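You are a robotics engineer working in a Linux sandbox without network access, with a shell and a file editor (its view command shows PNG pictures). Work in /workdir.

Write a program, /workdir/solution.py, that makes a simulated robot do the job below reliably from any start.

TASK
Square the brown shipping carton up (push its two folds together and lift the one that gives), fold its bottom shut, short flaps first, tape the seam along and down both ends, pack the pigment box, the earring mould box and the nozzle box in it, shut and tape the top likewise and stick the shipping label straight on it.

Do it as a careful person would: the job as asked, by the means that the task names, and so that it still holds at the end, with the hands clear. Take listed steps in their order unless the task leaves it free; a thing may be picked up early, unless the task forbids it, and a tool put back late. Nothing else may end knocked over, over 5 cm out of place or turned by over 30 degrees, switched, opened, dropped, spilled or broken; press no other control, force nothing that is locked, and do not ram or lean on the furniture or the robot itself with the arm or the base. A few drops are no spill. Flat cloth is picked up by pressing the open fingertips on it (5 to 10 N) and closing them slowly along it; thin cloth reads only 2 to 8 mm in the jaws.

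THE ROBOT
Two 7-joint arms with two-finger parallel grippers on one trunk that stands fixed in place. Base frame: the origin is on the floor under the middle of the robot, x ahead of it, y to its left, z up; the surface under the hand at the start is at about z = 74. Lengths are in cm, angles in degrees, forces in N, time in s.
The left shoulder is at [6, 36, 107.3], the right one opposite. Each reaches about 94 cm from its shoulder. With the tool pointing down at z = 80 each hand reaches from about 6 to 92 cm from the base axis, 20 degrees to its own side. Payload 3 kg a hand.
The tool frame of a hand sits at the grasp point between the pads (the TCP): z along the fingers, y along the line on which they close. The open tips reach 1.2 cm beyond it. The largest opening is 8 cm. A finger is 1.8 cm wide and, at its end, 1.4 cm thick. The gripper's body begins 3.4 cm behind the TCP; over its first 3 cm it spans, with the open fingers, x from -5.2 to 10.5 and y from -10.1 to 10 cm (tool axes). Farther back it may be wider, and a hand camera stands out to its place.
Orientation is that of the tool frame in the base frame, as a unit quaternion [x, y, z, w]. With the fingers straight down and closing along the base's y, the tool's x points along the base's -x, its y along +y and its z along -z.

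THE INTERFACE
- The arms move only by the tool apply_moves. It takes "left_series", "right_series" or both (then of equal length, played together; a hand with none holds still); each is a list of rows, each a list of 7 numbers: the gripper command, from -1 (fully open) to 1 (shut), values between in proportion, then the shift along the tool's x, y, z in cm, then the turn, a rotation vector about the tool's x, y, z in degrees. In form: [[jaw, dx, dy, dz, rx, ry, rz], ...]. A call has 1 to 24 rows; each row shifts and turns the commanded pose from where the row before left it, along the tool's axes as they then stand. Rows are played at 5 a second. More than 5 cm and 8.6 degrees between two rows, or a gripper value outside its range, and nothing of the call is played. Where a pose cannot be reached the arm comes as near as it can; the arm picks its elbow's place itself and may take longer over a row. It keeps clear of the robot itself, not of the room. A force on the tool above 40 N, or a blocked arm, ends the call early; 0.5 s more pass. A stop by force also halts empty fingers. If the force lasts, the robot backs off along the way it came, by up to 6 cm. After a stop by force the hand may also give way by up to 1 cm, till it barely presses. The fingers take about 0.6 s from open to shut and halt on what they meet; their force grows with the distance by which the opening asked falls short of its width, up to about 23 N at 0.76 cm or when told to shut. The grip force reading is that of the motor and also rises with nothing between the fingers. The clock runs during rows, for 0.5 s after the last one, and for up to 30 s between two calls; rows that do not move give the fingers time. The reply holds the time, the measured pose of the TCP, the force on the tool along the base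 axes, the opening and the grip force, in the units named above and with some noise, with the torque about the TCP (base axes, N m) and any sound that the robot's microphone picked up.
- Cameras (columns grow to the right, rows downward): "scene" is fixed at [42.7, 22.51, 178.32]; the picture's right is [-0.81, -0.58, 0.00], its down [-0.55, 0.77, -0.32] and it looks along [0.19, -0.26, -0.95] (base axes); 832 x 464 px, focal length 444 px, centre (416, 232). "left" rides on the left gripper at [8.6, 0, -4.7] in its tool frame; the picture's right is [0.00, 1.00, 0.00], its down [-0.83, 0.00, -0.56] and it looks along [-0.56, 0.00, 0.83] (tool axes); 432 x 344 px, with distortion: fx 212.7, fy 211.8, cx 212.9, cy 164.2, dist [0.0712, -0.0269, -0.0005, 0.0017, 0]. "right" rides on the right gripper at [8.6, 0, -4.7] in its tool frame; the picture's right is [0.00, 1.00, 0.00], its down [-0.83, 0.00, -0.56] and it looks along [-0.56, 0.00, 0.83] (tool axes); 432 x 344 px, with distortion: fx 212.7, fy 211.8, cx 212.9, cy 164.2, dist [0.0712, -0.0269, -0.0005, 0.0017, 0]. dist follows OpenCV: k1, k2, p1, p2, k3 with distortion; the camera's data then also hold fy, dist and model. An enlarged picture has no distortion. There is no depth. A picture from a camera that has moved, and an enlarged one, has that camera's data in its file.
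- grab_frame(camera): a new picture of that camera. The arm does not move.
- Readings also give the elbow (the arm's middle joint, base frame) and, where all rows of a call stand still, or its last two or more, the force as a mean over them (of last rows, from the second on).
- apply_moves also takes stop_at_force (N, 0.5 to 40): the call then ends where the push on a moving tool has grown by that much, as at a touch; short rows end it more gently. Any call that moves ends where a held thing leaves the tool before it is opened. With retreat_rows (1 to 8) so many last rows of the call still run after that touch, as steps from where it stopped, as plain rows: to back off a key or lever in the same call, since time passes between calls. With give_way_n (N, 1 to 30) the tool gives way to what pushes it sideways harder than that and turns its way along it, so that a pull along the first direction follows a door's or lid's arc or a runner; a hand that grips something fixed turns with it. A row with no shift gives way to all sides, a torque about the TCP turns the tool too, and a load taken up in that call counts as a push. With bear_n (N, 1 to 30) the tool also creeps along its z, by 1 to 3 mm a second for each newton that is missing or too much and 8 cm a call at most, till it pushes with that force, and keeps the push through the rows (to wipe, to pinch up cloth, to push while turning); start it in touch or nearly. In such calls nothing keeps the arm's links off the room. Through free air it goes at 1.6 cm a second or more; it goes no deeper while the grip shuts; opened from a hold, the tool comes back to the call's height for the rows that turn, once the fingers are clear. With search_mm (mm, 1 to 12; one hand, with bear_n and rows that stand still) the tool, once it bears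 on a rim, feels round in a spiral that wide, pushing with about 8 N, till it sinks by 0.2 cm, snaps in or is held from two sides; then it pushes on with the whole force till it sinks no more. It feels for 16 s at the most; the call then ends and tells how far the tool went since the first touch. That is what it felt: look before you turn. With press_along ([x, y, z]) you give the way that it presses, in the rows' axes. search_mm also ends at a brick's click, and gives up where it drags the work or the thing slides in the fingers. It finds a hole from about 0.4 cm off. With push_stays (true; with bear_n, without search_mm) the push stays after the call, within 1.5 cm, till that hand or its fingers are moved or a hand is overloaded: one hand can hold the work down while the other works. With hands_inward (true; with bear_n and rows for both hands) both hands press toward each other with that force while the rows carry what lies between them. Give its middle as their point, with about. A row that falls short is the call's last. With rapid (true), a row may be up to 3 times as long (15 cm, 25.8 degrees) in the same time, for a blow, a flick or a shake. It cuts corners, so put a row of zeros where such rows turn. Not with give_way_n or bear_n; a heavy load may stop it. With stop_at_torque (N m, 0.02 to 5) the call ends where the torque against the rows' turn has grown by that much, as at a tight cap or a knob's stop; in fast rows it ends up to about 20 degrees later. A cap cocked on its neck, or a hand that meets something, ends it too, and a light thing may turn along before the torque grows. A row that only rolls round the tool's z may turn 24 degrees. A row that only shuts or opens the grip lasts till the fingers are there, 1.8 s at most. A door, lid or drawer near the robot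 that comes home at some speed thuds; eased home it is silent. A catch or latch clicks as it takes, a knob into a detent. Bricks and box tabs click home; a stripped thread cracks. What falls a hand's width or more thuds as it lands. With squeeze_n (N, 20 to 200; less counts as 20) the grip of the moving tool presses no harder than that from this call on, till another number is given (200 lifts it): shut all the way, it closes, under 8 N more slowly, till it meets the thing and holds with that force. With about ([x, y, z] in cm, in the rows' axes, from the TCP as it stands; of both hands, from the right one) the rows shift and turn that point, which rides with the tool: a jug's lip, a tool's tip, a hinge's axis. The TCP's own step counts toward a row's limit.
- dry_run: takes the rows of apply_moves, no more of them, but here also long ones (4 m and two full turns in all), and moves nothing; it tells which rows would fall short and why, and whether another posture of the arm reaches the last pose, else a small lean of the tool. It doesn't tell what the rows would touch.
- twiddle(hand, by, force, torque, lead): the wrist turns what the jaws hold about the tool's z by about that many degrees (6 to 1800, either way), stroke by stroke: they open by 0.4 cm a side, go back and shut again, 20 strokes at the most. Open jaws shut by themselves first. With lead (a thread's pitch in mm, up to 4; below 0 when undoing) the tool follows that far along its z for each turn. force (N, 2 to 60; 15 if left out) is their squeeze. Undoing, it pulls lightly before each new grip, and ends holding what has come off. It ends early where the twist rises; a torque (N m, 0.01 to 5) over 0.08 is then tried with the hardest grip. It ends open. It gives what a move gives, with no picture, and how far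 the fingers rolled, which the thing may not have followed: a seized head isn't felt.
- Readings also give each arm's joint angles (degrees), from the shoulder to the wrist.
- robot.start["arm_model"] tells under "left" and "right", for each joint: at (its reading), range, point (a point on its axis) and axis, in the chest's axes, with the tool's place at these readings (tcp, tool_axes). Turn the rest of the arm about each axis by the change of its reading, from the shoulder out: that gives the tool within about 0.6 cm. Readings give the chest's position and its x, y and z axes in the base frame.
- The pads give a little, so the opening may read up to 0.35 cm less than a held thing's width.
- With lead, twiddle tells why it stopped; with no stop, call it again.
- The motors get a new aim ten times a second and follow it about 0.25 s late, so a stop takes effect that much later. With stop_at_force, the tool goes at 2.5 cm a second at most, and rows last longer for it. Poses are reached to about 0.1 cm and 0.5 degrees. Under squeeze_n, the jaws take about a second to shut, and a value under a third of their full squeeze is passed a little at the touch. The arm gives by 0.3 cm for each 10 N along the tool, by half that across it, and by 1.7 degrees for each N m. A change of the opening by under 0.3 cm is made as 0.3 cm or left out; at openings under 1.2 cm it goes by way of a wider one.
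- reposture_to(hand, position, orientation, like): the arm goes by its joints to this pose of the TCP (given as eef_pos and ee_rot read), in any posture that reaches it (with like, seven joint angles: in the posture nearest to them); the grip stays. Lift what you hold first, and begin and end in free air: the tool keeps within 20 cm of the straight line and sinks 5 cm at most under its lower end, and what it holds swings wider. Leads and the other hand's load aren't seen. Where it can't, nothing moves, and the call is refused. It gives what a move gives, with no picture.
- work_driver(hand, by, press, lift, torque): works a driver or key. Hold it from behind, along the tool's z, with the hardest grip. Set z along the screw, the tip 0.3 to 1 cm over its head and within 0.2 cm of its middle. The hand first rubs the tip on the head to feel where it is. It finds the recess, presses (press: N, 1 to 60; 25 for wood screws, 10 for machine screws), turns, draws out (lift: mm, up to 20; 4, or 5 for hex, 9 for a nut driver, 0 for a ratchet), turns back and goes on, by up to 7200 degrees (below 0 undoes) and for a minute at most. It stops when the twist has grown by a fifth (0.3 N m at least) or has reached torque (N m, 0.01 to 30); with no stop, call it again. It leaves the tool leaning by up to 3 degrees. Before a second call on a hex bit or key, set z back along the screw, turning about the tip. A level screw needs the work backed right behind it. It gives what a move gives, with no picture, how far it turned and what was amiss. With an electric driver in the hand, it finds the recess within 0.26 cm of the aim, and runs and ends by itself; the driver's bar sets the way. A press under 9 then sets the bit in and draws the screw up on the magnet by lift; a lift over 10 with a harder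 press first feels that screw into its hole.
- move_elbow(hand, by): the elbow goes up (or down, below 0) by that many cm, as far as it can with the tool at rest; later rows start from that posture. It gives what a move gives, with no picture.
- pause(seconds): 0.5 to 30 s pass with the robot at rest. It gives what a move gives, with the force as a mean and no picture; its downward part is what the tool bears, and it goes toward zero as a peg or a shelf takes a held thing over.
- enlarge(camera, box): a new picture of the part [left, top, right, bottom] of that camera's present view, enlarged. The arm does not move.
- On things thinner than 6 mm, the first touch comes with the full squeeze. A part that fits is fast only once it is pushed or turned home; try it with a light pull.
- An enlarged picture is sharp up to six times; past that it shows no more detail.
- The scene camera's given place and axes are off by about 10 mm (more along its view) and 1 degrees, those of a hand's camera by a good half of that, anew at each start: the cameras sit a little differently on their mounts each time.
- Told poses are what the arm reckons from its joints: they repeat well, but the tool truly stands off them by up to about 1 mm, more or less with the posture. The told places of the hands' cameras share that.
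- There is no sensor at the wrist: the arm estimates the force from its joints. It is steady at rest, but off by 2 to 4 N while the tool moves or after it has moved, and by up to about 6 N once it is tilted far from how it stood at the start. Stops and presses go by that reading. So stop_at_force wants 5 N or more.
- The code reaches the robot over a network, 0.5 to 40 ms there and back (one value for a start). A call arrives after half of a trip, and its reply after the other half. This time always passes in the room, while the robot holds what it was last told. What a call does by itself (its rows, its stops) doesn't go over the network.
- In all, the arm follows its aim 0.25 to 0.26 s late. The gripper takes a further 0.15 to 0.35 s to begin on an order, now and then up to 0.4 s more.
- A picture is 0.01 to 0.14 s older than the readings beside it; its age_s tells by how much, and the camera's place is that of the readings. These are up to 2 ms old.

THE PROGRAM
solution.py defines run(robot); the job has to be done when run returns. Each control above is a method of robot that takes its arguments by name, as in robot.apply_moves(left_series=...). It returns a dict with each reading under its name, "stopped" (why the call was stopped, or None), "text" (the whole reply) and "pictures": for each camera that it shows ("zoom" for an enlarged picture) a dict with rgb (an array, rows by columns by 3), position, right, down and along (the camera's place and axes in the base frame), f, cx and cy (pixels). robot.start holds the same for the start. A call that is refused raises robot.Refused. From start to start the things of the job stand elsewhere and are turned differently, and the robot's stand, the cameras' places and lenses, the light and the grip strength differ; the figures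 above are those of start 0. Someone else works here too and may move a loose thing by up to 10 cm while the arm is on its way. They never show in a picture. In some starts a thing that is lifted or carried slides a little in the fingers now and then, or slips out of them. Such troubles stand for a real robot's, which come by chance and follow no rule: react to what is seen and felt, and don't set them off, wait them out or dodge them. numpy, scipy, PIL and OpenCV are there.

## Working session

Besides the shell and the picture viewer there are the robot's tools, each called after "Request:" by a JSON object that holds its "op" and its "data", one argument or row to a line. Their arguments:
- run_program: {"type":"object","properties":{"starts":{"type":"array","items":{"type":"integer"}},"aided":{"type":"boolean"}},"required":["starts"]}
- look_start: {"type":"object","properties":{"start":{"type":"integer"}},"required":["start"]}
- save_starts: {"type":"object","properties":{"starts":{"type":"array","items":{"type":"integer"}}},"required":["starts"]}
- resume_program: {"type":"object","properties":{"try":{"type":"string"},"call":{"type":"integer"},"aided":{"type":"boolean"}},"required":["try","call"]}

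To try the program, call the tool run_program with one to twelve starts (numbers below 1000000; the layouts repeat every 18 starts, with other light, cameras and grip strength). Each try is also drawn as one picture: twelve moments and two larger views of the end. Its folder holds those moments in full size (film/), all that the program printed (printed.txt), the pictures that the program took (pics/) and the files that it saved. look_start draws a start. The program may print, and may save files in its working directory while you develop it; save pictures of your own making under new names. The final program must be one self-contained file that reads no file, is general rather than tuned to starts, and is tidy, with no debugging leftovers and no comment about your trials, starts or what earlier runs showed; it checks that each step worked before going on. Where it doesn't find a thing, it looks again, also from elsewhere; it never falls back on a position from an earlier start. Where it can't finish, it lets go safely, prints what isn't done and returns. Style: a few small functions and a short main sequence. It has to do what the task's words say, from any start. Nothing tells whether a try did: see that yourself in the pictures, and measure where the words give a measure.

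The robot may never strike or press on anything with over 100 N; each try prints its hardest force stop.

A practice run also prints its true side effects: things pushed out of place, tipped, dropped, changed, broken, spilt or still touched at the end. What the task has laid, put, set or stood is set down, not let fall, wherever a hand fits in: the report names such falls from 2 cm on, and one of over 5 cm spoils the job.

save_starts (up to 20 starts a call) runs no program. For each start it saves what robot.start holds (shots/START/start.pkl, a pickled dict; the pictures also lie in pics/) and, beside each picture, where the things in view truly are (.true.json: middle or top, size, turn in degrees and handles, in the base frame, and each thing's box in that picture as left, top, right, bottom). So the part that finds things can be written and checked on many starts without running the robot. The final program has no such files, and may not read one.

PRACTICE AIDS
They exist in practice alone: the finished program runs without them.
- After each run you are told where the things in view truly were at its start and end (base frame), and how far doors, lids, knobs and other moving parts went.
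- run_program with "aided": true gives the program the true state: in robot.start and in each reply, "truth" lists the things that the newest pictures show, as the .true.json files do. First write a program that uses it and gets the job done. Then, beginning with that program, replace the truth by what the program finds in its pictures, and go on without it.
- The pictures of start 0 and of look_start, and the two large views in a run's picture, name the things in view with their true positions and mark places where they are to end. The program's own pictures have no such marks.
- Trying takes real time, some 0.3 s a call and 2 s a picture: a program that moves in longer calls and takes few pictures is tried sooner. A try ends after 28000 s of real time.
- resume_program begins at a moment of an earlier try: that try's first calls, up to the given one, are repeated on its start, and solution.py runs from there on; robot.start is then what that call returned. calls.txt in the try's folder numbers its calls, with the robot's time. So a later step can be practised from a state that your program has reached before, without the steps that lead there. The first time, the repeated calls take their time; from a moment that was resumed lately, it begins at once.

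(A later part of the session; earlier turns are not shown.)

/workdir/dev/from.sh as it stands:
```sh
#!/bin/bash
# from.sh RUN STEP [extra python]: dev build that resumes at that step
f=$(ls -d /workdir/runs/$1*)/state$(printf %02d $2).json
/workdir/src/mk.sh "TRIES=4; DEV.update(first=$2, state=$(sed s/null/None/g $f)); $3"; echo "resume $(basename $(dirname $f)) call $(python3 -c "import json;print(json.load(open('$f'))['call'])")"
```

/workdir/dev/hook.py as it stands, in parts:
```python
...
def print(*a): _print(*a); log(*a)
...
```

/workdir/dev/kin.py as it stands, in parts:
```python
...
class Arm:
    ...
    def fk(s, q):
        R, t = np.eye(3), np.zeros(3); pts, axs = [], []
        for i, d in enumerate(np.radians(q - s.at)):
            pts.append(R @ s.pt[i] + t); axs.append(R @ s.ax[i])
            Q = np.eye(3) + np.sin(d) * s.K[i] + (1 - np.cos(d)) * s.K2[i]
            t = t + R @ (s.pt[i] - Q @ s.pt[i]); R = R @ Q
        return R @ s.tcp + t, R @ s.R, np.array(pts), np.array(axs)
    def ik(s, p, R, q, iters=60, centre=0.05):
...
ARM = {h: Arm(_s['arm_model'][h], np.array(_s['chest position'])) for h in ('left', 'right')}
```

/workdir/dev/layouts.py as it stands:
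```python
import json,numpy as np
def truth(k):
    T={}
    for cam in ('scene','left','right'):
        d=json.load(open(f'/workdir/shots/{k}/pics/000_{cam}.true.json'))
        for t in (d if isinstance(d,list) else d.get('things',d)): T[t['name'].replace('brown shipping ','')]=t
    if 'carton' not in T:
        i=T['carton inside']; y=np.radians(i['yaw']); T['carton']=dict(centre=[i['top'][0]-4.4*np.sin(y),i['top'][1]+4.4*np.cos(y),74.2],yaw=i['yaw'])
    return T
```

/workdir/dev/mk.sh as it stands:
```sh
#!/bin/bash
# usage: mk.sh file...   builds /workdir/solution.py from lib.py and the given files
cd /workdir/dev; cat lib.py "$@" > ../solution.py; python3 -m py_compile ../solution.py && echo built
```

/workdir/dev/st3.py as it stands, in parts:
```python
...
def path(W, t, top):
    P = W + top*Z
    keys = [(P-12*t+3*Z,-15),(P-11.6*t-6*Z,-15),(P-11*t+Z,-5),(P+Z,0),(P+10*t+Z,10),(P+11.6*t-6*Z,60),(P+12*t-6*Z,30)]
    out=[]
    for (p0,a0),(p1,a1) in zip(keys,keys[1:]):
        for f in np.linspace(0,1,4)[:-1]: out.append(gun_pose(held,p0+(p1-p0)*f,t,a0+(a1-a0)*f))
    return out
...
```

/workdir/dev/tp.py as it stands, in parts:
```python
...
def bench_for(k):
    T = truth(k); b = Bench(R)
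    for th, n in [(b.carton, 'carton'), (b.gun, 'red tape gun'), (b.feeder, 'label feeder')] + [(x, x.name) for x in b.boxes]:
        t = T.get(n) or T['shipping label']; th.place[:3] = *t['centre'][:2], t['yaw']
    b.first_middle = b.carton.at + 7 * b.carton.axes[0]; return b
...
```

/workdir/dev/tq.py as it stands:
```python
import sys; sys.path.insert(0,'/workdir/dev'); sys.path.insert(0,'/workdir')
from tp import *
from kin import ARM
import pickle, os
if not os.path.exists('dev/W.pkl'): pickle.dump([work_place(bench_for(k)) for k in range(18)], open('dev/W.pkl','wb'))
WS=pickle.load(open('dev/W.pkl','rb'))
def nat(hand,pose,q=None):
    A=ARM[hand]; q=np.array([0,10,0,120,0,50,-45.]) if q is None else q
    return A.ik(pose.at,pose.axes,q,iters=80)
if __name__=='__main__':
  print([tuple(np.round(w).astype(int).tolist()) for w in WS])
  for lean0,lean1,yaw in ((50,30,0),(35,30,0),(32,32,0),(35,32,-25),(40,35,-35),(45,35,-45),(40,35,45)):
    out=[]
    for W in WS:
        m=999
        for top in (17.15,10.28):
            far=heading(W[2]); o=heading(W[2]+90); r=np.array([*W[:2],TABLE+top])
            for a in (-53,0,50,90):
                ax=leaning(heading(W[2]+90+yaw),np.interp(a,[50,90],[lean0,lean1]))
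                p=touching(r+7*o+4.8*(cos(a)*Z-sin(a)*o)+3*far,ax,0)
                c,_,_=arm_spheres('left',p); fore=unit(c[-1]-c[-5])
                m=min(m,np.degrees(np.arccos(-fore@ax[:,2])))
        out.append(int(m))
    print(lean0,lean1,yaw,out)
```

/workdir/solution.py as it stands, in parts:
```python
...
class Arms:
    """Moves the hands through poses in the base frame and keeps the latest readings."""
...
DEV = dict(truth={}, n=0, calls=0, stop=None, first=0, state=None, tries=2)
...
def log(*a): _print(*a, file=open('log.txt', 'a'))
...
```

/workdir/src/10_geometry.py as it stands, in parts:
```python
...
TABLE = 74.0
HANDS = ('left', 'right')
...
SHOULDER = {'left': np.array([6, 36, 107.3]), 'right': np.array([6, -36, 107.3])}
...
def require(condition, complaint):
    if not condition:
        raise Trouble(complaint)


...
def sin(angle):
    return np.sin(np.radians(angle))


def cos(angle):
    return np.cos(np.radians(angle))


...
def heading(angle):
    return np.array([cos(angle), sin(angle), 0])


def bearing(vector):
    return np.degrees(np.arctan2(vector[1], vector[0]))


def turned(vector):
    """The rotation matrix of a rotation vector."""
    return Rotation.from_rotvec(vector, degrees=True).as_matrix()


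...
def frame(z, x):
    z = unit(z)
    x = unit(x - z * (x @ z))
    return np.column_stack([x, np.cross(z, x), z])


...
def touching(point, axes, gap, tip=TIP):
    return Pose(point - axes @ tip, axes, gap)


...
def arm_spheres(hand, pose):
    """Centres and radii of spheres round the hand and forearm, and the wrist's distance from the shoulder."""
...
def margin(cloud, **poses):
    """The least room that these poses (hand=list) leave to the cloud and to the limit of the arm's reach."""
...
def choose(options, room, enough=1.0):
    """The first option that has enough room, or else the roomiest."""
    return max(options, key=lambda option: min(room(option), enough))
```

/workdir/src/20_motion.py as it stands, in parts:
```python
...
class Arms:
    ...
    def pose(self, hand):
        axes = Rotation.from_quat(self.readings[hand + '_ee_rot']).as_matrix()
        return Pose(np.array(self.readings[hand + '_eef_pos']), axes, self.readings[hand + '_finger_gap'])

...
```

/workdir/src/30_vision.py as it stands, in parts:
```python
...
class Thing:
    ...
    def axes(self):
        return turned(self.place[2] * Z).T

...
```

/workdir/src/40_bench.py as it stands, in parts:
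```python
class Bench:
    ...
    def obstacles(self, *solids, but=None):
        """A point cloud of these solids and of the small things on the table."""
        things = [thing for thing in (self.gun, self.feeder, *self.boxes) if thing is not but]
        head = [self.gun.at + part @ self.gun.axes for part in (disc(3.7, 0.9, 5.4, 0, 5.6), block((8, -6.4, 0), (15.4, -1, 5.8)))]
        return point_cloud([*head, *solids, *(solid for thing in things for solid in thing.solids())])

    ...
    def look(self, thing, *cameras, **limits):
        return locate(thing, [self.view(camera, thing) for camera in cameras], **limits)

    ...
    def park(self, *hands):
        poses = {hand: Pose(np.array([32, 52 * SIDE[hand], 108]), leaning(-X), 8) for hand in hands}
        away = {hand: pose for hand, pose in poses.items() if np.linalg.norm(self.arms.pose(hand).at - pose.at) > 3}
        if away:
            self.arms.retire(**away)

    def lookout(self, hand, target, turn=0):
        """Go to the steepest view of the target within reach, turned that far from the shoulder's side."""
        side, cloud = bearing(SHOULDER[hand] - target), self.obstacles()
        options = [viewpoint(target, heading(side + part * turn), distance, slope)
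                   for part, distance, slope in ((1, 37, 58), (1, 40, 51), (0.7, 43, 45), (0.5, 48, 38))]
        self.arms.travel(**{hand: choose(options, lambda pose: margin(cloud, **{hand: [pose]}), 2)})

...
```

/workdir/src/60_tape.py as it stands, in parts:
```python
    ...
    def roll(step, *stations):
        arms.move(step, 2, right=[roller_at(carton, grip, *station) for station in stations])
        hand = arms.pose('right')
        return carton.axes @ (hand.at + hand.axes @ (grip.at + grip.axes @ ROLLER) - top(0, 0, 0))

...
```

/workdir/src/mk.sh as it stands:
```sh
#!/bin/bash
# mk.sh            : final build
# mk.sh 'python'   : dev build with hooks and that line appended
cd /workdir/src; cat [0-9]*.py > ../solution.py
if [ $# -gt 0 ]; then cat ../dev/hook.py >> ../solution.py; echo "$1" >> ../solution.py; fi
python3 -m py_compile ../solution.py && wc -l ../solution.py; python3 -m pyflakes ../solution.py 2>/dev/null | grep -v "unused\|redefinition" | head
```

View /workdir/runs/072_start4/film.png

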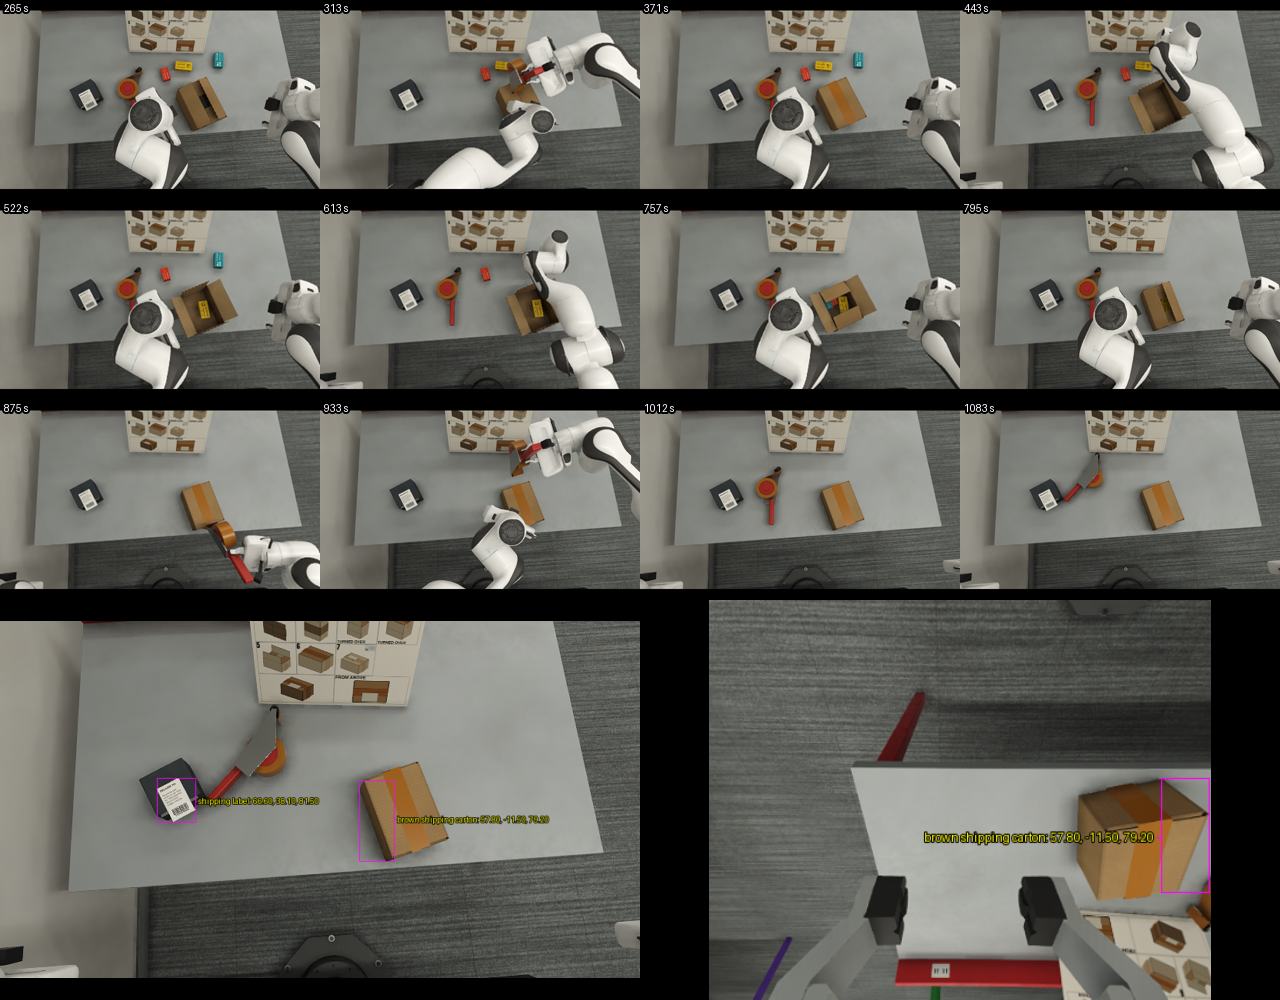

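```bash
cd /workdir && ls runs/072_start4/pics | grep -v json | tr '\n' ' '; echo; grep -n "" runs/072_start4/calls.txt | sed -n '484,506p' | tr '\n' ';'
```

```text
485_scene.png 487_left.png 488_right.png 489_scene.png 504_left.png 505_right.png 506_scene.png 510_scene.png 513_right.png 520_left.png 522_left.png 524_left.png 525_scene.png 555_left.png 556_right.png 557_scene.png 561_scene.png 564_right.png 571_left.png 573_left.png 575_left.png 576_scene.png 606_left.png 607_right.png 608_scene.png 612_scene.png 615_right.png 627_left.png 628_right.png 629_scene.png 633_scene.png 635_right.png 640_left.png 
484:484 862.5 s apply_moves;485:485 864.4 s apply_moves;486:486 867.5 s apply_moves;487:487 868.9 s apply_moves;488:488 870.6 s apply_moves;489:489 875.1 s apply_moves;490:490 876.3 s reposture_to;491:491 881.1 s apply_moves;492:492 882.8 s apply_moves;493:493 884.8 s apply_moves;494:494 885.7 s apply_moves;495:495 887.8 s apply_moves;496:496 892.5 s apply_moves;497:497 893.3 s reposture_to;498:498 897.0 s apply_moves;499:499 898.3 s reposture_to;500:500 899.7 s reposture_to;501:501 899.7 s grab_frame;502:502 899.8 s grab_frame;503:503 899.9 s grab_frame;504:504 905.2 s apply_moves;505:505 906.0 s reposture_to;506:506 907.2 s reposture_to;3:- Squaring: flat pads lock it. Works with fingertip EDGE (tool (-0.9,0,1.2), tool x outward, gap 5.5) at hinge height: left tilt 8 z .35, right tilt 15 z .86, interference 0.6 each (13 N), then right follows the arc (e3.py). Spring-back ~55 deg (95->40, 135-
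```

View /workdir/runs/072_start4/L007.jpg

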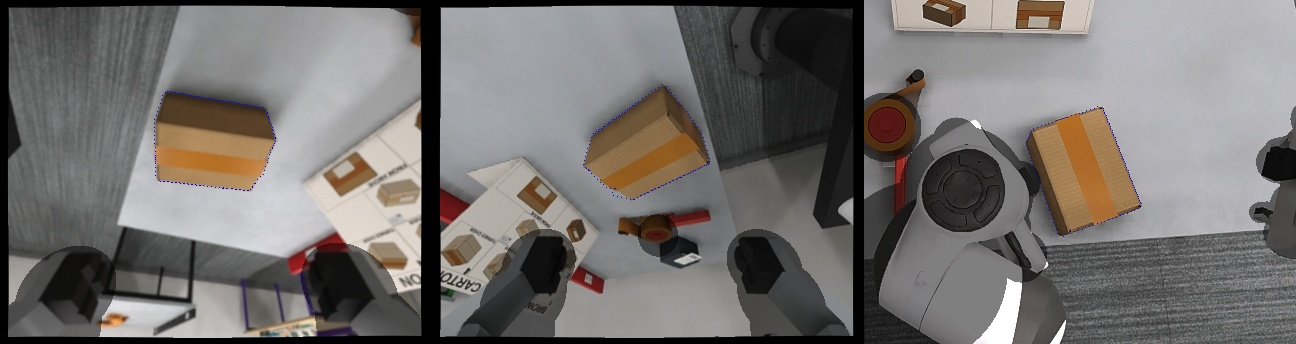

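```bash
cd /workdir && python3 - <<'E'
import cv2, numpy as np
a=cv2.imread('runs/072_start4/pics/556_right.png'); b=cv2.imread('runs/072_start4/pics/557_scene.png'); c=cv2.imread('runs/072_start4/pics/607_right.png')
A=cv2.resize(a[75:195,180:290],None,fx=4,fy=4,interpolation=cv2.INTER_CUBIC); C=cv2.resize(c[75:195,180:290],None,fx=4,fy=4,interpolation=cv2.INTER_CUBIC)
B=cv2.resize(b[230:326,490:580],None,fx=5,fy=5,interpolation=cv2.INTER_CUBIC)
cv2.imwrite('pics/t.png',np.clip(np.hstack([A,B,C]).astype(int)*1.5,0,255).astype(np.uint8))
E
```

```text
(no output)
```

View /workdir/pics/t.png

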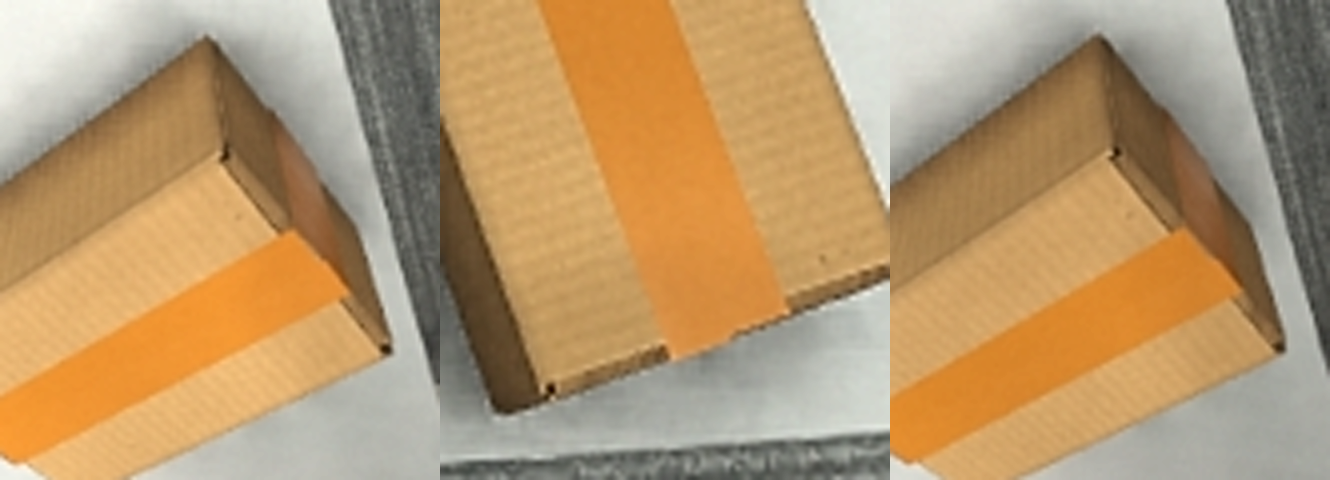

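```bash
cd /workdir && grep "tape gu" runs/072_start4/log.txt | tail -3; cat > dev/x1.py <<'E'
_roller_at = roller_at
_move = Arms.move
def fine(self, step=4.0, hold=0, left=None, right=None, **o):
    if step in (0.3, 0.4) and isinstance(right, list) and DEV.get('grip') is not None:
        poses = []
        for b in right:
            a = poses[-1] if poses else self.aim['right']; n = max(1, int(np.ceil(np.linalg.norm(b.at - a.at) / 0.55)))
            poses += [b._replace(at=a.at + (b.at - a.at) * (i + 1) / n) for i in range(n)]
        for p in poses:
            k = len(self.sounds); _move(self, step, 0, right=p); log('       sounds', self.sounds[k:])
        return False
    return _move(self, step, hold, left, right, **o)
Arms.move = fine
TRIES = 1
E
dev/from.sh 071 18 "DEV.update(stop=20)"; cat dev/x1.py >> solution.py
```

```text
  L16 tape gu q0.25 [68 18 -4] err [ -7.32  -0.01 -41.11] 
  L17 tape gu q0.21 [68 18 -4] err [-7.82 -0.31 44.89] 
  L18 tape gu q0.59 [ 79  21 -46] err [2.46 2.26 1.37] 
1249 ../solution.py
resume 071_start4 call 432
```

Request:
{"op": "resume_program", "data": {
  "try": "071_start4",
  "call": 432,
  "aided": true
}}

```text
start 4: the program ran to its end; ended at 905 s after 83 calls; force stops 0; side effects: po pigments was dropped, not set down; pigment box was let fall 26 cm into its place; earring mould box was let fall 2 cm into its place; picture: runs/073_start4/film.png
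truly, at the start (base frame, cm): brown shipping carton middle [58.5, -15.3, 74.2], turned -77.0 degrees; pigment box middle [83.0, -12.2, 75.7], turned 79.0 degrees; brown shipping carton inside top [54.2, -16.3, 81.3], turned -77.0 degrees; earring mould box middle [85.4, -32.0, 75.5], turned -9.0 degrees; nozzle box middle [79.3, -2.0, 75.4], turned -169.0 degrees; shipping label middle [66.6, 38.1, 81.5], turned -64.0 degrees; brown shipping carton back bottom flap middle [53.1, -30.8, 75.1], turned to 0.0 degrees (shut 90.0, open 0.0); brown shipping carton back wall middle [61.6, -29.0, 75.1], turned to 178.0 degrees (shut 90.0, open 0.0); brown shipping carton back top flap middle [70.0, -27.1, 75.1], turned to 0.0 degrees (shut 90.0, open 0.0); brown shipping carton front bottom flap middle [50.1, -17.2, 74.2], turned to 0.0 degrees (shut 90.0, open 0.0); brown shipping carton left bottom flap middle [49.8, -14.2, 74.8], turned to 0.0 degrees (shut 90.0, open 0.0); brown shipping carton left wall middle [57.9, -12.4, 74.8], turned to 2.0 degrees (shut 90.0, open 0.0); red tape gun middle [68.0, 17.7, 76.9], turned -4.0 degrees; brown shipping carton front top flap middle [67.0, -13.4, 74.2], turned to 0.0 degrees (shut 90.0, open 0.0); brown shipping carton left top flap middle [65.9, -10.6, 74.8], turned to 0.0 degrees (shut 90.0, open 0.0); label feeder middle [69.8, 39.6, 77.7], turned -64.0 degrees
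truly, at the end (base frame, cm): brown shipping carton middle [57.7, -11.4, 79.2], turned 14.0 degrees; shipping label middle [66.6, 38.1, 81.5], turned -64.0 degrees
truly, parts that move: brown shipping carton back bottom flap turns from 90 (shut) to 0 (open) degrees: 0 at the start, 0 to 90.1 on the way, 90 at the end; brown shipping carton back wall turns from 90 (shut) to 0 (open) degrees: 178 at the start, 91 to 178 on the way, 91 at the end; brown shipping carton back top flap turns from 90 (shut) to 0 (open) degrees: 0 at the start, -52.8 to 90.3 on the way, 90.3 at the end; brown shipping carton front bottom flap turns from 90 (shut) to 0 (open) degrees: 0 at the start, 0 to 90.1 on the way, 90 at the end; brown shipping carton left bottom flap turns from 90 (shut) to 0 (open) degrees: 0 at the start, 0 to 89.7 on the way, 89.7 at the end; brown shipping carton left wall turns from 90 (shut) to 0 (open) degrees: 2 at the start, 2 to 89 on the way, 89 at the end; brown shipping carton front top flap turns from 90 (shut) to 0 (open) degrees: 0 at the start, -53.5 to 90.3 on the way, 90.3 at the end; brown shipping carton left top flap turns from 90 (shut) to 0 (open) degrees: 0 at the start, 0 to 95.9 on the way, 90 at the end
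Trying to tape the top: the tape tore too soon
FAILED tape the top
```

```bash
cd /workdir && sed -n '/lay_tape.*rip, rip, rip/,$p' runs/073_start4/log.txt | cut -c1-120 | grep -v "^   \." | tr '\n' ' ' | sed 's/ \+roller/\nroller/g; s/  */ /g'
```

```text
(no output)
```

```bash
cd /workdir && awk '/roller 48[3-9]|roller 49|roller 5|sounds/' runs/073_start4/log.txt | cut -c1-120 | tr '\n' ' ' | sed 's/ \+roller/\nroller/g; s/  */ /g'
```

```text
 sounds [] sounds [] sounds [] sounds [] sounds [] sounds [] sounds [] sounds [] sounds [] sounds [] sounds [] sounds ['rip'] sounds ['rip'] sounds [] sounds [] sounds [] sounds [] sounds ['rip'] sounds [] sounds [] sounds ['snap', 'rip'] 
```

```bash
cd /workdir && cat > dev/ed.py <<'E'
def sub(p,a,b):
    p='/workdir/'+(p if '/' in p else 'src/'+[f for f in __import__('os').listdir('/workdir/src') if f.startswith(p)][0])
    s=open(p).read(); assert s.count(a)==1,(p,a,s.count(a)); open(p,'w').write(s.replace(a,b))
E
python3 - <<'E'
import sys; sys.path.insert(0,'dev'); from ed import sub
sub('60',"""    roll(0.4, (wall, -1.5, 54), (wall, -5.2, 54))
    require('snap' not in arms.sounds, 'the tape tore too soon')
    for tilt in range(50, 29, -4):
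        if 'snap' not in arms.sounds:
            roll(0.5, (wall, -5.2, tilt))
    require('snap' in arms.sounds, 'the tape did not tear off')
    roll(1.5, (-13.5, -5.2, 38), (-16, 0, 30))
""","""    roll(0.4, (wall, -1.5, 54), (wall, -3.8, 54))
    require('snap' not in arms.sounds, 'the tape tore too soon')
    for tilt in range(54, 29, -4):
        if arms.sounds[-1] != 'snap':
            roll(0.4, (wall, -4.6, tilt))
    require('snap' in arms.sounds, 'the tape did not tear off')
    roll(1.5, (-13.5, -4.6, 38), (-16, 0, 30))
""")
sub('40',"""        for camera in ('scene', 'right', 'left'):
            self.park(*HANDS)
            if camera in HANDS:
                self.lookout(camera, thing.at)
            if self.look(thing, camera, within=within, turns=range(-88, 89, 8)):
                return
""","""        self.park(*HANDS)
        for camera in ('scene', 'right', 'left'):
            if camera in HANDS:
                self.lookout(camera, thing.at)
            found = self.look(thing, camera, within=within, turns=range(-88, 89, 8))
            self.park(*HANDS)
            if found:
                return
""")
E
dev/from.sh 071 18
```

```text
1251 ../solution.py
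resume 071_start4 call 432
```

Request:
{"op": "resume_program", "data": {
  "try": "071_start4",
  "call": 432,
  "aided": true
}}

```text
start 4: the program ran to its end; ended at 1002 s after 143 calls; force stops 0; side effects: po pigments was dropped, not set down; pigment box was let fall 26 cm into its place; earring mould box was let fall 2 cm into its place; picture: runs/074_start4/film.png
truly, at the start (base frame, cm): brown shipping carton middle [58.5, -15.3, 74.2], turned -77.0 degrees; pigment box middle [83.0, -12.2, 75.7], turned 79.0 degrees; brown shipping carton inside top [54.2, -16.3, 81.3], turned -77.0 degrees; earring mould box middle [85.4, -32.0, 75.5], turned -9.0 degrees; nozzle box middle [79.3, -2.0, 75.4], turned -169.0 degrees; shipping label middle [66.6, 38.1, 81.5], turned -64.0 degrees; brown shipping carton back bottom flap middle [53.1, -30.8, 75.1], turned to 0.0 degrees (shut 90.0, open 0.0); brown shipping carton back wall middle [61.6, -29.0, 75.1], turned to 178.0 degrees (shut 90.0, open 0.0); brown shipping carton back top flap middle [70.0, -27.1, 75.1], turned to 0.0 degrees (shut 90.0, open 0.0); brown shipping carton front bottom flap middle [50.1, -17.2, 74.2], turned to 0.0 degrees (shut 90.0, open 0.0); brown shipping carton left bottom flap middle [49.8, -14.2, 74.8], turned to 0.0 degrees (shut 90.0, open 0.0); brown shipping carton left wall middle [57.9, -12.4, 74.8], turned to 2.0 degrees (shut 90.0, open 0.0); red tape gun middle [68.0, 17.7, 76.9], turned -4.0 degrees; brown shipping carton front top flap middle [67.0, -13.4, 74.2], turned to 0.0 degrees (shut 90.0, open 0.0); brown shipping carton left top flap middle [65.9, -10.6, 74.8], turned to 0.0 degrees (shut 90.0, open 0.0); label feeder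 middle [69.8, 39.6, 77.7], turned -64.0 degrees
truly, at the end (base frame, cm): brown shipping carton middle [57.7, -11.5, 79.2], turned 14.0 degrees; shipping label middle [66.6, 38.1, 81.5], turned -64.0 degrees
truly, parts that move: brown shipping carton back bottom flap turns from 90 (shut) to 0 (open) degrees: 0 at the start, 0 to 90.1 on the way, 90 at the end; brown shipping carton back wall turns from 90 (shut) to 0 (open) degrees: 178 at the start, 91 to 178 on the way, 91 at the end; brown shipping carton back top flap turns from 90 (shut) to 0 (open) degrees: 0 at the start, -52.8 to 90.3 on the way, 90.3 at the end; brown shipping carton front bottom flap turns from 90 (shut) to 0 (open) degrees: 0 at the start, 0 to 90.1 on the way, 90 at the end; brown shipping carton left bottom flap turns from 90 (shut) to 0 (open) degrees: 0 at the start, 0 to 89.7 on the way, 89.7 at the end; brown shipping carton left wall turns from 90 (shut) to 0 (open) degrees: 2 at the start, 2 to 89 on the way, 89 at the end; brown shipping carton front top flap turns from 90 (shut) to 0 (open) degrees: 0 at the start, -53.5 to 90.3 on the way, 90.3 at the end; brown shipping carton left top flap turns from 90 (shut) to 0 (open) degrees: 0 at the start, 0 to 95.8 on the way, 90 at the end
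Trying to stick the label on: a hand could not get where it had to
Trying to stick the label on: a hand could not get where it had to
Trying to stick the label on: a hand could not get where it had to
Trying to stick the label on: a hand could not get where it had to
FAILED stick the label on
```

```bash
cd /workdir && cut -c1-200 runs/074_start4/log.txt | sed -n '/roller 483/,$p'
```

```text
     roller 483 [-9.43  0.23  1.03] F [-1.9  0.8 -0.3]
     roller 484 [-12.26   0.17  -1.54] F [-1.8 -0.2 -4.4]
     roller 485 [-11.58   0.36  -1.96] F [-12.7  -1.4  -3. ]
     roller 486 [-11.55   0.45  -4.1 ] F [-6.5 -0.5 -3. ]
     roller 487 [-11.54   0.42  -4.92] F [-9.5 -0.5 -2.6]
     roller 488 [-11.58   0.36  -4.92] F [-7.4 -2.  -7. ]
     roller 489 [-11.52   0.37  -4.89] F [-7.2  0.8 -6.2]
   . 490 lay_tape:939  heard: snap
     roller 490 [-11.56   0.35  -4.84] F [-6.7  0.3 -5.8]
     roller 491 [-15.85   0.33  -0.04] F [-1.8  0.7 -6. ]
   . 493 rise:232 r[-1 -1 -6]
   . 494 travel:237 r[-2  1 -4]
   . 495 reposture:243 r[-2  0 -6]
  L7 carton q0.95 [ 60 -19  13  91  83  89  82  89] err [ 0.16 -0.05 -0.64] 
== 20 put the tape gun back call 505 t 901
  L8 tape gu q1.00 [69 18 -4] err [ 0.2  -0.1  -0.38] 
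== 21 stick the label on call 509 t 908
  L9 label f q0.86 [ 71  40 -65] err [ 0.81  0.16 -0.87] 
  L10 label q0.95 [67 38 25] err [ 0.41 -0.07 -0.67] 
  L11 label q0.67 [67 38 25] err [ 0.16  0.04 -0.8 ] 
   . 514 take_label:1069  left hand out of reach, approached as far as the arm can: row 3 (row 3: joint 6 at its end (1 is at the shoulder); short by 1.8 cm and 0.0 degrees)
Trying to stick the label on: a hand could not get where it had to
   . 516 rise:232 l[3 0 4]
  L12 carton q0.95 [ 60 -19  14  91  82  89  82  89] err [ 0.16 -0.06 -0.45] 
  L13 label f q0.86 [ 71  40 -65] err [ 0.81  0.16 -0.87] 
  L14 label q0.95 [67 38 25] err [ 0.41 -0.07 -0.65] 
  L15 label q0.59 [67 38 25] err [ 0.16  0.08 -0.82] 
   . 532 take_label:1069 l[4 1 3] left hand out of reach, approached as far as the arm can: row 3 (row 3: joint 6 at its end (1 is at the shoulder); short by 1.9 cm and 0.0 degrees)
Trying to stick the label on: a hand could not get where it had to
  L16 carton q0.95 [ 60 -19  13  91  82  89  82  89] err [ 0.16 -0.07 -0.58] 
  L17 label f q0.86 [ 71  40 -65] err [ 0.81  0.16 -0.89] 
  L18 label q0.95 [67 38 25] err [ 0.41 -0.06 -0.65] 
  L19 label q0.65 [67 38 25] err [ 0.13  0.04 -0.85] 
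   . 550 take_label:1069  left hand out of reach, approached as far as the arm can: row 3 (row 3: joint 6 at its end (1 is at the shoulder); short by 1.8 cm and 0.0 degrees)
Trying to stick the label on: a hand could not get where it had to
   . 551 <lambda>:1112 l[4 1 2]
  L20 carton q0.96 [ 60 -19  14  91  82  89  82  89] err [ 0.16 -0.06 -0.47] 
  L21 label f q0.86 [ 71  40 -65] err [ 0.81  0.16 -0.88] 
  L22 label q0.95 [67 38 25] err [ 0.41 -0.07 -0.66] 
   . 566 travel:237 l[3 1 4]
  L23 label q0.64 [67 38 25] err [ 0.14  0.04 -0.8 ] 
   . 568 take_label:1069  left hand out of reach, approached as far as the arm can: row 3 (row 3: joint 6 at its end (1 is at the shoulder); short by 2.1 cm and 0.0 degrees)
Trying to stick the label on: a hand could not get where it had to
FAILED stick the label on
```

```bash
cd /workdir && awk '$1>=511 && $1<=515' runs/074_start4/joints.txt; cat > dev/tl.py <<'E'
import sys; sys.path.insert(0,'/workdir/dev'); sys.path.insert(0,'/workdir')
from tq import *
from layouts import truth
A=ARM['left']; rng=np.random.default_rng(0)
def lab(k):
    T=truth(k); l=T['shipping label']; f=T.get('label feeder'); c=np.array(l['centre'])
    t=heading(l['yaw']+90)
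    if f: t=t*np.sign(t@(np.array(f['centre'])-c))
    return c,t,f is not None
def hand(tip,toward,pitch,roll): return touching(tip,frame(cos(pitch)*toward-sin(pitch)*Z,roll*np.cross(Z,toward)),3)
def sols(pose,n=14):
    out=[]
    for i in range(n):
        q,e=A.ik(pose.at,pose.axes,rng.uniform([-40,-30,-60,70,-150,0,-180],[60,70,90,150,150,100,90]),iters=120,centre=0.1)
        if e<2e-3: out.append(q)
    return sorted(out,key=lambda q:-A.margin(q))
if __name__=='__main__':
  for k in range(18):
    c,t,ok=lab(k); d=c-SHOULDER['left']; o='%2d %s dir %4.0f rel %4.0f dist %2.0f'%(k,np.round(c[:2]).astype(int),bearing(t),bearing(t)-bearing(d),np.linalg.norm(d[:2]))
    for pitch in (35,50):
      for roll in (1,-1):
        S_=sols(hand(c-5*t,t,pitch,roll),8); S_=[q for q in S_ if A.fk(q)[2][3][2]>105]
        o+=' | %s'%(('%2d '%A.margin(S_[0])+' '.join('%d'%x for x in S_[0][[2,4,5,6]])) if S_ else '-').ljust(20)
    print(o)
E
python3 dev/tl.py
```

```text
512 travel:237 -92 -52 92 151 -30 -26 -5 | -31 -46 0 157 0 68 -31 |
514 take_label:1069 -102 -57 113 150 -3 -33 -20 | -31 -46 0 157 0 68 -31 |
515 <lambda>:1112 -98 -55 110 153 -3 -32 -20 | -31 -46 0 155 0 71 -31 |
 0 [67 41] dir  -28 rel  -32 dist 61 | 22 58 -135 2 -47     | 43 21 120 31 -70     | 27 43 -108 -5 -50    | 46 -1 105 23 -45    
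 1 [39 33] dir   12 rel   18 dist 33 | -                    |  1 143 162 16 65     |  2 122 152 23 -138   |  3 120 155 21 34    
 2 [57 35] dir  -12 rel  -11 dist 51 | -                    |  5 -32 158 43 -73    | 21 -72 139 55 -187   | 17 64 -146 22 -180  
 3 [67 28] dir    4 rel   12 dist 62 | 10 62 -153 51 31     | 11 51 -152 44 -133   | 33 57 -130 35 19     | 33 58 -130 36 -161  
 4 [67 38] dir   26 rel   24 dist 61 | 27 31 -136 45 59     | 27 35 -136 46 -122   | 43 34 -119 30 39     | 44 6 -119 20 -131   
 5 [68 28] dir   13 rel   20 dist 63 | 22 33 -141 42 57     | 22 20 -141 38 -117   | 37 -11 -126 11 56    | 41 35 -122 28 -144  
 6 [73 26] dir   13 rel   21 dist 68 | 27 -2 -136 29 66     | 27 12 -136 33 -120   | 47 1 -112 14 37      | 35 -113 -125 54 -169
 7 [53 37] dir   37 rel   35 dist 47 | 20 14 -120 49 73     | 21 0 -119 46 -105    | 30 122 125 4 -127    | 29 -55 134 0 39     
 8 [55 28] dir   32 rel   42 dist 50 | 29 -61 -104 20 81    | 28 -45 -106 33 -103  | 31 -63 -97 5 65      | 29 -28 -101 23 -120 
 9 [50 32] dir    7 rel   13 dist 44 |  6 -32 -157 44 90    |  6 15 -157 46 -96    | 13 -105 -144 36 44   | 14 59 -149 27 -116  
10 [58 28] dir   -4 rel    5 dist 53 | -                    | -                    | 18 56 -145 26 37     | 20 113 143 29 -3    
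11 [67 37] dir  -27 rel  -28 dist 61 | 18 62 -142 9 -40     | 35 12 128 33 -71     | 30 45 -131 -2 -20    | 46 6 113 18 -49     
12 [59 32] dir  -12 rel   -8 dist 53 | -                    |  1 -36 162 41 -71    | 24 -71 139 51 -184   | 18 64 -145 24 -176  
13 [60 28] dir   19 rel   28 dist 55 | 32 -26 -131 34 79    | 32 -37 -131 30 -95   | 38 -59 125 11 -137   | 38 -37 -125 11 -108 
14 [71 24] dir   23 rel   33 dist 66 | 44 18 -119 44 54     | 49 -21 -114 28 -115  | 55 14 -100 28 35     | 54 -3 -96 21 -142   
15 [51 39] dir    3 rel   -0 dist 45 | -                    | -                    | 13 -70 147 45 -176   | 10 -70 153 29 -30   
16 [70 27] dir   38 rel   46 dist 64 | 53 -28 -90 32 56     | 53 -35 -88 28 -123   | 54 12 -88 35 38      | 53 -25 -73 20 -144  
17 [49 42] dir   -4 rel  -13 dist 43 |  6 -26 157 47 97     |  6 -29 157 47 -82    | 10 68 -153 24 -2     |  8 68 -155 23 -179  
```

```bash
cd /workdir && cat > dev/tl2.py <<'E'
import sys; sys.path.insert(0,'/workdir/dev'); sys.path.insert(0,'/workdir')
from tl import *
def H(tip,t,p,b): return touching(tip,frame(cos(p)*t-sin(p)*Z,np.cross(Z,t))@turned(b*Y),3)
def rel(pose):
    w=pose.at-20.7*pose.axes[:,2]; return (bearing(pose.axes[:,2])-bearing(w-SHOULDER['left'])+180)%360-180
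def follow(poses,like):
    q=np.array(like,float); m=999; qs=[]
    for i,p in enumerate(poses):
        q,e=A.ik(p.at,p.axes,q,iters=100 if i==0 else 30,centre=0.03); m=min(m,A.margin(q) if e<2e-3 else -1); qs.append(q)
    return m,qs
P=int(sys.argv[1]); R_=int(sys.argv[2])
for k in range(18):
    c,t,ok=lab(k); b=bench_for(k); b.feeder.place[:2]+=100; cloud=b.obstacles()
    beta=choose((0,10,-10,20,-20,30,-30,40,-40),lambda b_:abs(rel(H(c-3.4*t,t,P,b_))),R_)
    path=[H(c+(a-3.4)*t+u*Z,t,P,beta) for a,u in ((-4,25),(-4,14),(-4,7),(-4,.4),(0,0),(-1,2),(1,6),(1,14),(1,25))]; r=rel(path[4])
    like=[0,0,0,130,-100,30,30] if r>0 else [0,0,0,130,100,30,-160]
    m,qs=follow(path,like); W=WS[k]; far=heading(W[2]); top=np.array([*W[:2],TABLE+10.46])+3.5*heading(W[2]+90)
    lay=[H(top+a*far+u*Z,far,p,beta) for a,u,p in ((-1.6,23,35),(-1.6,12,35),(-1.6,5.7,35),(-3.2,1.7,50),(-8,4.2,50),(-10,16,50))]
    m2,q2=follow(lay,[0,20,0,110,-70,30,0])
    low=min((arm_spheres('left',p)[0][:,2]-arm_spheres('left',p)[1]).min() for p in path)-TABLE
    print('%2d beta %3d rel %4.0f m %3.0f'%(k,beta,r,m),np.round(qs[4]).astype(int),'room %.1f low %.1f'%(margin(cloud,left=path),low),'| rel %3.0f m %3.0f'%(rel(lay[3]),m2),np.round(q2[3]).astype(int))
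E
python3 dev/tl2.py 45 40
```

```text
 0 beta   0 rel  -45 m  -1 [  61   68  -72  132  132   73 -203] room 13.8 low 4.4 | rel  79 m  58 [ 34  41  23  96 -70  57  30]
 1 beta  10 rel   61 m  -1 [  91  -28  -86  173 -131   60   50] room 13.6 low 4.4 | rel 121 m  47 [ 48  52  32  78 -56  90  42]
 2 beta -20 rel  -56 m  -1 [  66   44  -69  148  126   69 -208] room 14.6 low 4.1 | rel  53 m  58 [ 30  33  22 111 -92  38  51]
 3 beta  20 rel   53 m  35 [   6   27    7  126 -109   36   34] room 9.7 low 4.1 | rel  96 m  -1 [ 65  90 -40   9  -3  87 -15]
 4 beta  10 rel   52 m  34 [   0   26    3  127 -108   32   43] room 9.1 low 4.4 | rel  94 m  53 [ 37  46  23  87 -64  70  25]
 5 beta  10 rel   46 m  36 [   4   28    6  124 -112   30   41] room 10.0 low 4.4 | rel  92 m  52 [ 37  47  23  86 -65  69  23]
 6 beta  10 rel   46 m  46 [   8   34    3  114 -104   28   33] room 15.1 low 4.4 | rel  81 m  41 [ 42  58  22  66 -67  67   9]
 7 beta   0 rel   54 m  13 [  -8   13   14  149 -118   36   65] room 8.8 low 4.4 | rel  79 m  59 [ 34  40  23  98 -70  57  30]
 8 beta   0 rel   61 m  19 [   1   16   17  144 -109   39   60] room 8.8 low 4.4 | rel  76 m  55 [ 36  44  23  91 -71  57  26]
 9 beta  10 rel   43 m   1 [  -7    8   17  157 -135   35   62] room 13.2 low 4.4 | rel 101 m  56 [ 37  43  25  92 -61  73  30]
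10 beta  20 rel   47 m  17 [  -1   18   14  142 -125   37   45] room 8.5 low 4.1 | rel 104 m  -1 [ 77  84 -41  24  -1  86 -10]
11 beta -10 rel  -57 m  -1 [  51   49  -61  129  118   66 -208] room 15.2 low 4.4 | rel  64 m  62 [ 32  37  22 104 -79  46  38]
12 beta -20 rel  -51 m  -1 [  65   39  -64  145  126   62 -208] room 14.0 low 4.1 | rel  50 m  60 [ 30  35  22 109 -92  37  49]
13 beta   0 rel   41 m  22 [  -1   20   13  137 -125   31   59] room 8.4 low 4.4 | rel  86 m  57 [ 38  42  26  94 -68  64  34]
14 beta   0 rel   45 m  45 [   9   32    5  117 -106   28   44] room 7.7 low 4.4 | rel  72 m  48 [ 40  51  24  80 -71  58  19]
15 beta  20 rel   42 m   3 [  -5    9    7  155 -137   37   56] room 14.0 low 4.1 | rel 120 m  52 [ 39  47  25  85 -54  87  31]
16 beta   0 rel   61 m  46 [ 11  31   5 119 -92  36  44] room 6.9 low 4.4 | rel  79 m  53 [ 39  46  25  87 -71  61  27]
17 beta -10 rel  -44 m  -1 [ -99  -57  104  165  142   72 -202] room 15.3 low 4.4 | rel  83 m  60 [ 33  31  28 114 -73  57  52]
```

```bash
cd /workdir && cat > dev/tl3.py <<'E'
import sys; sys.path.insert(0,'/workdir/dev'); sys.path.insert(0,'/workdir')
from tl import *
from multiprocessing import Pool
def H(tip,t,p,b,r=1): return touching(tip,frame(cos(p)*t-sin(p)*Z,np.cross(Z,t))@turned(b*Y)@turned((r<0)*180*Z),3)
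def rel(pose):
    w=pose.at-20.7*pose.axes[:,2]; return (bearing(pose.axes[:,2])-bearing(w-SHOULDER['left'])+180)%360-180
def follow(poses,like):
    q=np.array(like,float); m=999; qs=[]
    for i,p in enumerate(poses):
        q,e=A.ik(p.at,p.axes,q,iters=100 if i==0 else 25,centre=0.03); m=min(m,A.margin(q) if e<2e-3 else -1); qs.append(q)
    return m,qs
P=int(sys.argv[1])
def one(k):
    c,t,ok=lab(k); o='%2d'%k
    for beta in (-40,-30,-20,-10,0,10,20,30,40):
        r=rel(H(c-3.4*t,t,P,beta))
        path=[H(c+(a-3.4)*t+u*Z,t,P,beta,r) for a,u in ((-4,14),(-4,7),(-4,.4),(0,0),(1,6),(1,14))]
        m,qs=follow(path,[0,0,0,130,-100,30,40] if r>0 else [0,0,0,130,100,30,-50])
        W=WS[k]; far=heading(W[2]); top=np.array([*W[:2],TABLE+10.46])+3.5*heading(W[2]+90)
        lay=[H(top+a*far+u*Z,far,p,beta,r) for a,u,p in ((-1.6,12,35),(-1.6,5.7,35),(-3.2,1.7,50),(-8,4.2,50))]
        m2,q2=follow(lay,[0,20,0,110,-70,30,30 if r>0 else -150])
        o+=' |%4.0f %2.0f %2.0f'%(r,m,m2)
    return o
if __name__=='__main__':
    for o in Pool(2).map(one,range(18)): print(o)
E
python3 dev/tl3.py 50
```

```text
 0 |-104 58 27 | -92 50 46 | -78 44 62 | -62 39 62 | -44 36 58 | -25 34 53 |  -6  8 46 |  11  1 36 |  26 12 -1
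 1 | -65 -1 55 | -45 -1 60 | -20 -1 62 |   8 -1 59 |  35 -1 54 |  59 -1 47 |  79 -1 38 |  95 -1 -1 | 107  1 -1
 2 | -86 24 32 | -73 20 50 | -57 17 60 | -38 17 64 | -17  8 61 |   5 -1 56 |  25 12 49 |  43 17 40 |  59 16 23
 3 | -54 34 23 | -40 35 46 | -23 20 46 |  -4  8 44 |  16 23 40 |  36 35 33 |  54 36 -1 |  70 39 -1 |  83 43 -1
 4 | -38 27 27 | -23 13 46 |  -6  1 62 |  13 18 62 |  33 34 59 |  52 35 54 |  69 38 47 |  84 43 37 |  96 49 -1
 5 | -43 35 25 | -28 22 44 | -11  6 61 |   8 16 61 |  27 37 58 |  47 37 53 |  64 40 46 |  79 44 35 |  91 50 -1
 6 | -41 37 19 | -26 25 42 | -10 15 51 |   9 26 49 |  28 44 46 |  47 47 41 |  64 50 30 |  78 55 -1 |  91 57 -1
 7 | -24  2 27 |  -6 -1 46 |  13  1 62 |  33 13 62 |  52 13 59 |  71 16 54 |  87 22 47 | 101 28 38 | 112 35 -1
 8 | -13 -1 26 |   4 -1 45 |  22 12 60 |  40 18 58 |  59 19 55 |  77 24 50 |  93 30 42 | 106 37 29 | 116 44 -1
 9 | -62  2 34 | -45  3 52 | -25  7 59 |  -3 -1 64 |  21  6 61 |  43  3 56 |  63  4 49 |  79  8 41 |  92 13 24
10 | -66 20 34 | -51 19 46 | -34 20 45 | -14  1 42 |   8  1 37 |  29 21 25 |  48 19 -1 |  65 21 -1 |  78 24 -1
11 |-100 53 29 | -88 46 47 | -74 41 62 | -57 37 62 | -38 35 59 | -19 25 54 |   0  2 47 |  17  6 37 |  32 20 -1
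12 | -82 26 31 | -68 22 49 | -52 20 62 | -33 21 63 | -12  2 59 |   9 -1 54 |  29 20 47 |  47 20 37 |  62 20 -1
13 | -34 17 37 | -18  1 54 |   0 -1 63 |  20 19 61 |  40 24 57 |  59 26 52 |  76 30 44 |  90 36 33 | 102 42 -1
14 | -24 14 26 | -10  3 46 |   7 18 53 |  25 43 51 |  44 45 48 |  62 49 42 |  78 54 32 |  92 60 -1 | 103 54 -1
15 | -77  9 38 | -62  6 51 | -44  6 55 | -23 10 61 |  -0 -1 64 |  23  8 59 |  44  6 53 |  62  6 44 |  76  9 33
16 |  -6  1 30 |   9 11 49 |  25 35 59 |  42 43 56 |  60 47 53 |  77 52 47 |  92 59 39 | 105 58 -1 | 116 51 -1
17 | -93 12 44 | -80  7 48 | -63  3 53 | -43  1 60 | -21  6 65 |   2 -1 60 |  25  6 54 |  45  2 46 |  62  1 36
```

```bash
cd /workdir && cat > dev/tl4.py <<'E'
import sys; sys.path.insert(0,'/workdir/dev'); sys.path.insert(0,'/workdir')
sys.argv.append('50')
from tl3 import *
def one(k):
    c,t,ok=lab(k); o='%2d'%k
    for beta in (-70,-60,-50,-40,50,60):
        r=rel(H(c-3.4*t,t,P,beta)); roll=np.sign(beta)
        S_=sols(H(c-5*t,t,P,beta,roll),10); S_=[q for q in S_ if A.fk(q)[2][3][2]>95]
        if not S_: o+=' | -'; continue
        path=[H(c+(a-3.4)*t+u*Z,t,P,beta,roll) for a,u in ((-4,.4),(-4,5),(-2,10),(8,20),(1,6),(0,0))]
        m,qs=follow(path,S_[0])
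        o+=' |%4.0f %2.0f [%s]'%(r,m,' '.join('%d'%x for x in qs[-1]))
    return o
if __name__=='__main__':
    for o in Pool(2).map(one,(1,7,9,15,17)): print(o)
E
python3 dev/tl4.py 50
```

```text
 1 |-101 -1 [30 35 -53 161 96 102 -42] | -92  2 [62 -90 -114 150 127 -23 -110] | -81  1 [-112 63 73 164 110 0 -76] | -65 -1 [-104 35 78 168 129 21 -76] | 116  9 [-12 19 46 155 -73 77 41] | 123 16 [-15 32 50 148 -70 93 43]
 7 | -64 12 [9 25 -27 152 123 81 -31] | -53 11 [-46 21 30 153 128 54 -44] | -39 12 [-70 28 55 151 143 37 -61] | -24  3 [56 20 -53 155 155 47 -27] | 121 44 [-10 34 32 123 -64 87 31] | 128 52 [-4 40 27 115 -58 96 30]
 9 | -95 18 [-12 25 -8 146 88 78 -32] | -86 12 [-49 22 30 151 91 55 -34] | -75  8 [-75 30 60 153 100 32 -42] | -62  7 [14 10 -19 157 120 49 -37] | 103 22 [-18 28 46 143 -85 81 32] | 111 29 [-22 42 53 136 -84 101 33]
15 |-106 29 [16 41 -45 135 88 103 -31] | -98 23 [26 37 -52 142 95 95 -29] | -89 17 [-21 17 -1 147 90 60 -31] | -77 13 [46 28 -62 152 109 72 -28] |  88 16 [-7 19 23 148 -93 66 31] |  98 22 [-34 39 53 142 -96 96 29]
17 |-118 35 [6 42 -43 130 75 105 -34] |-112 28 [5 32 -39 138 77 90 -33] |-103 21 [24 33 -55 144 88 88 -33] | -93 15 [26 23 -53 150 92 71 -34] |  76  7 [65 23 -53 155 -102 39 41] |  86 11 [23 18 -8 152 -94 63 34]
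```

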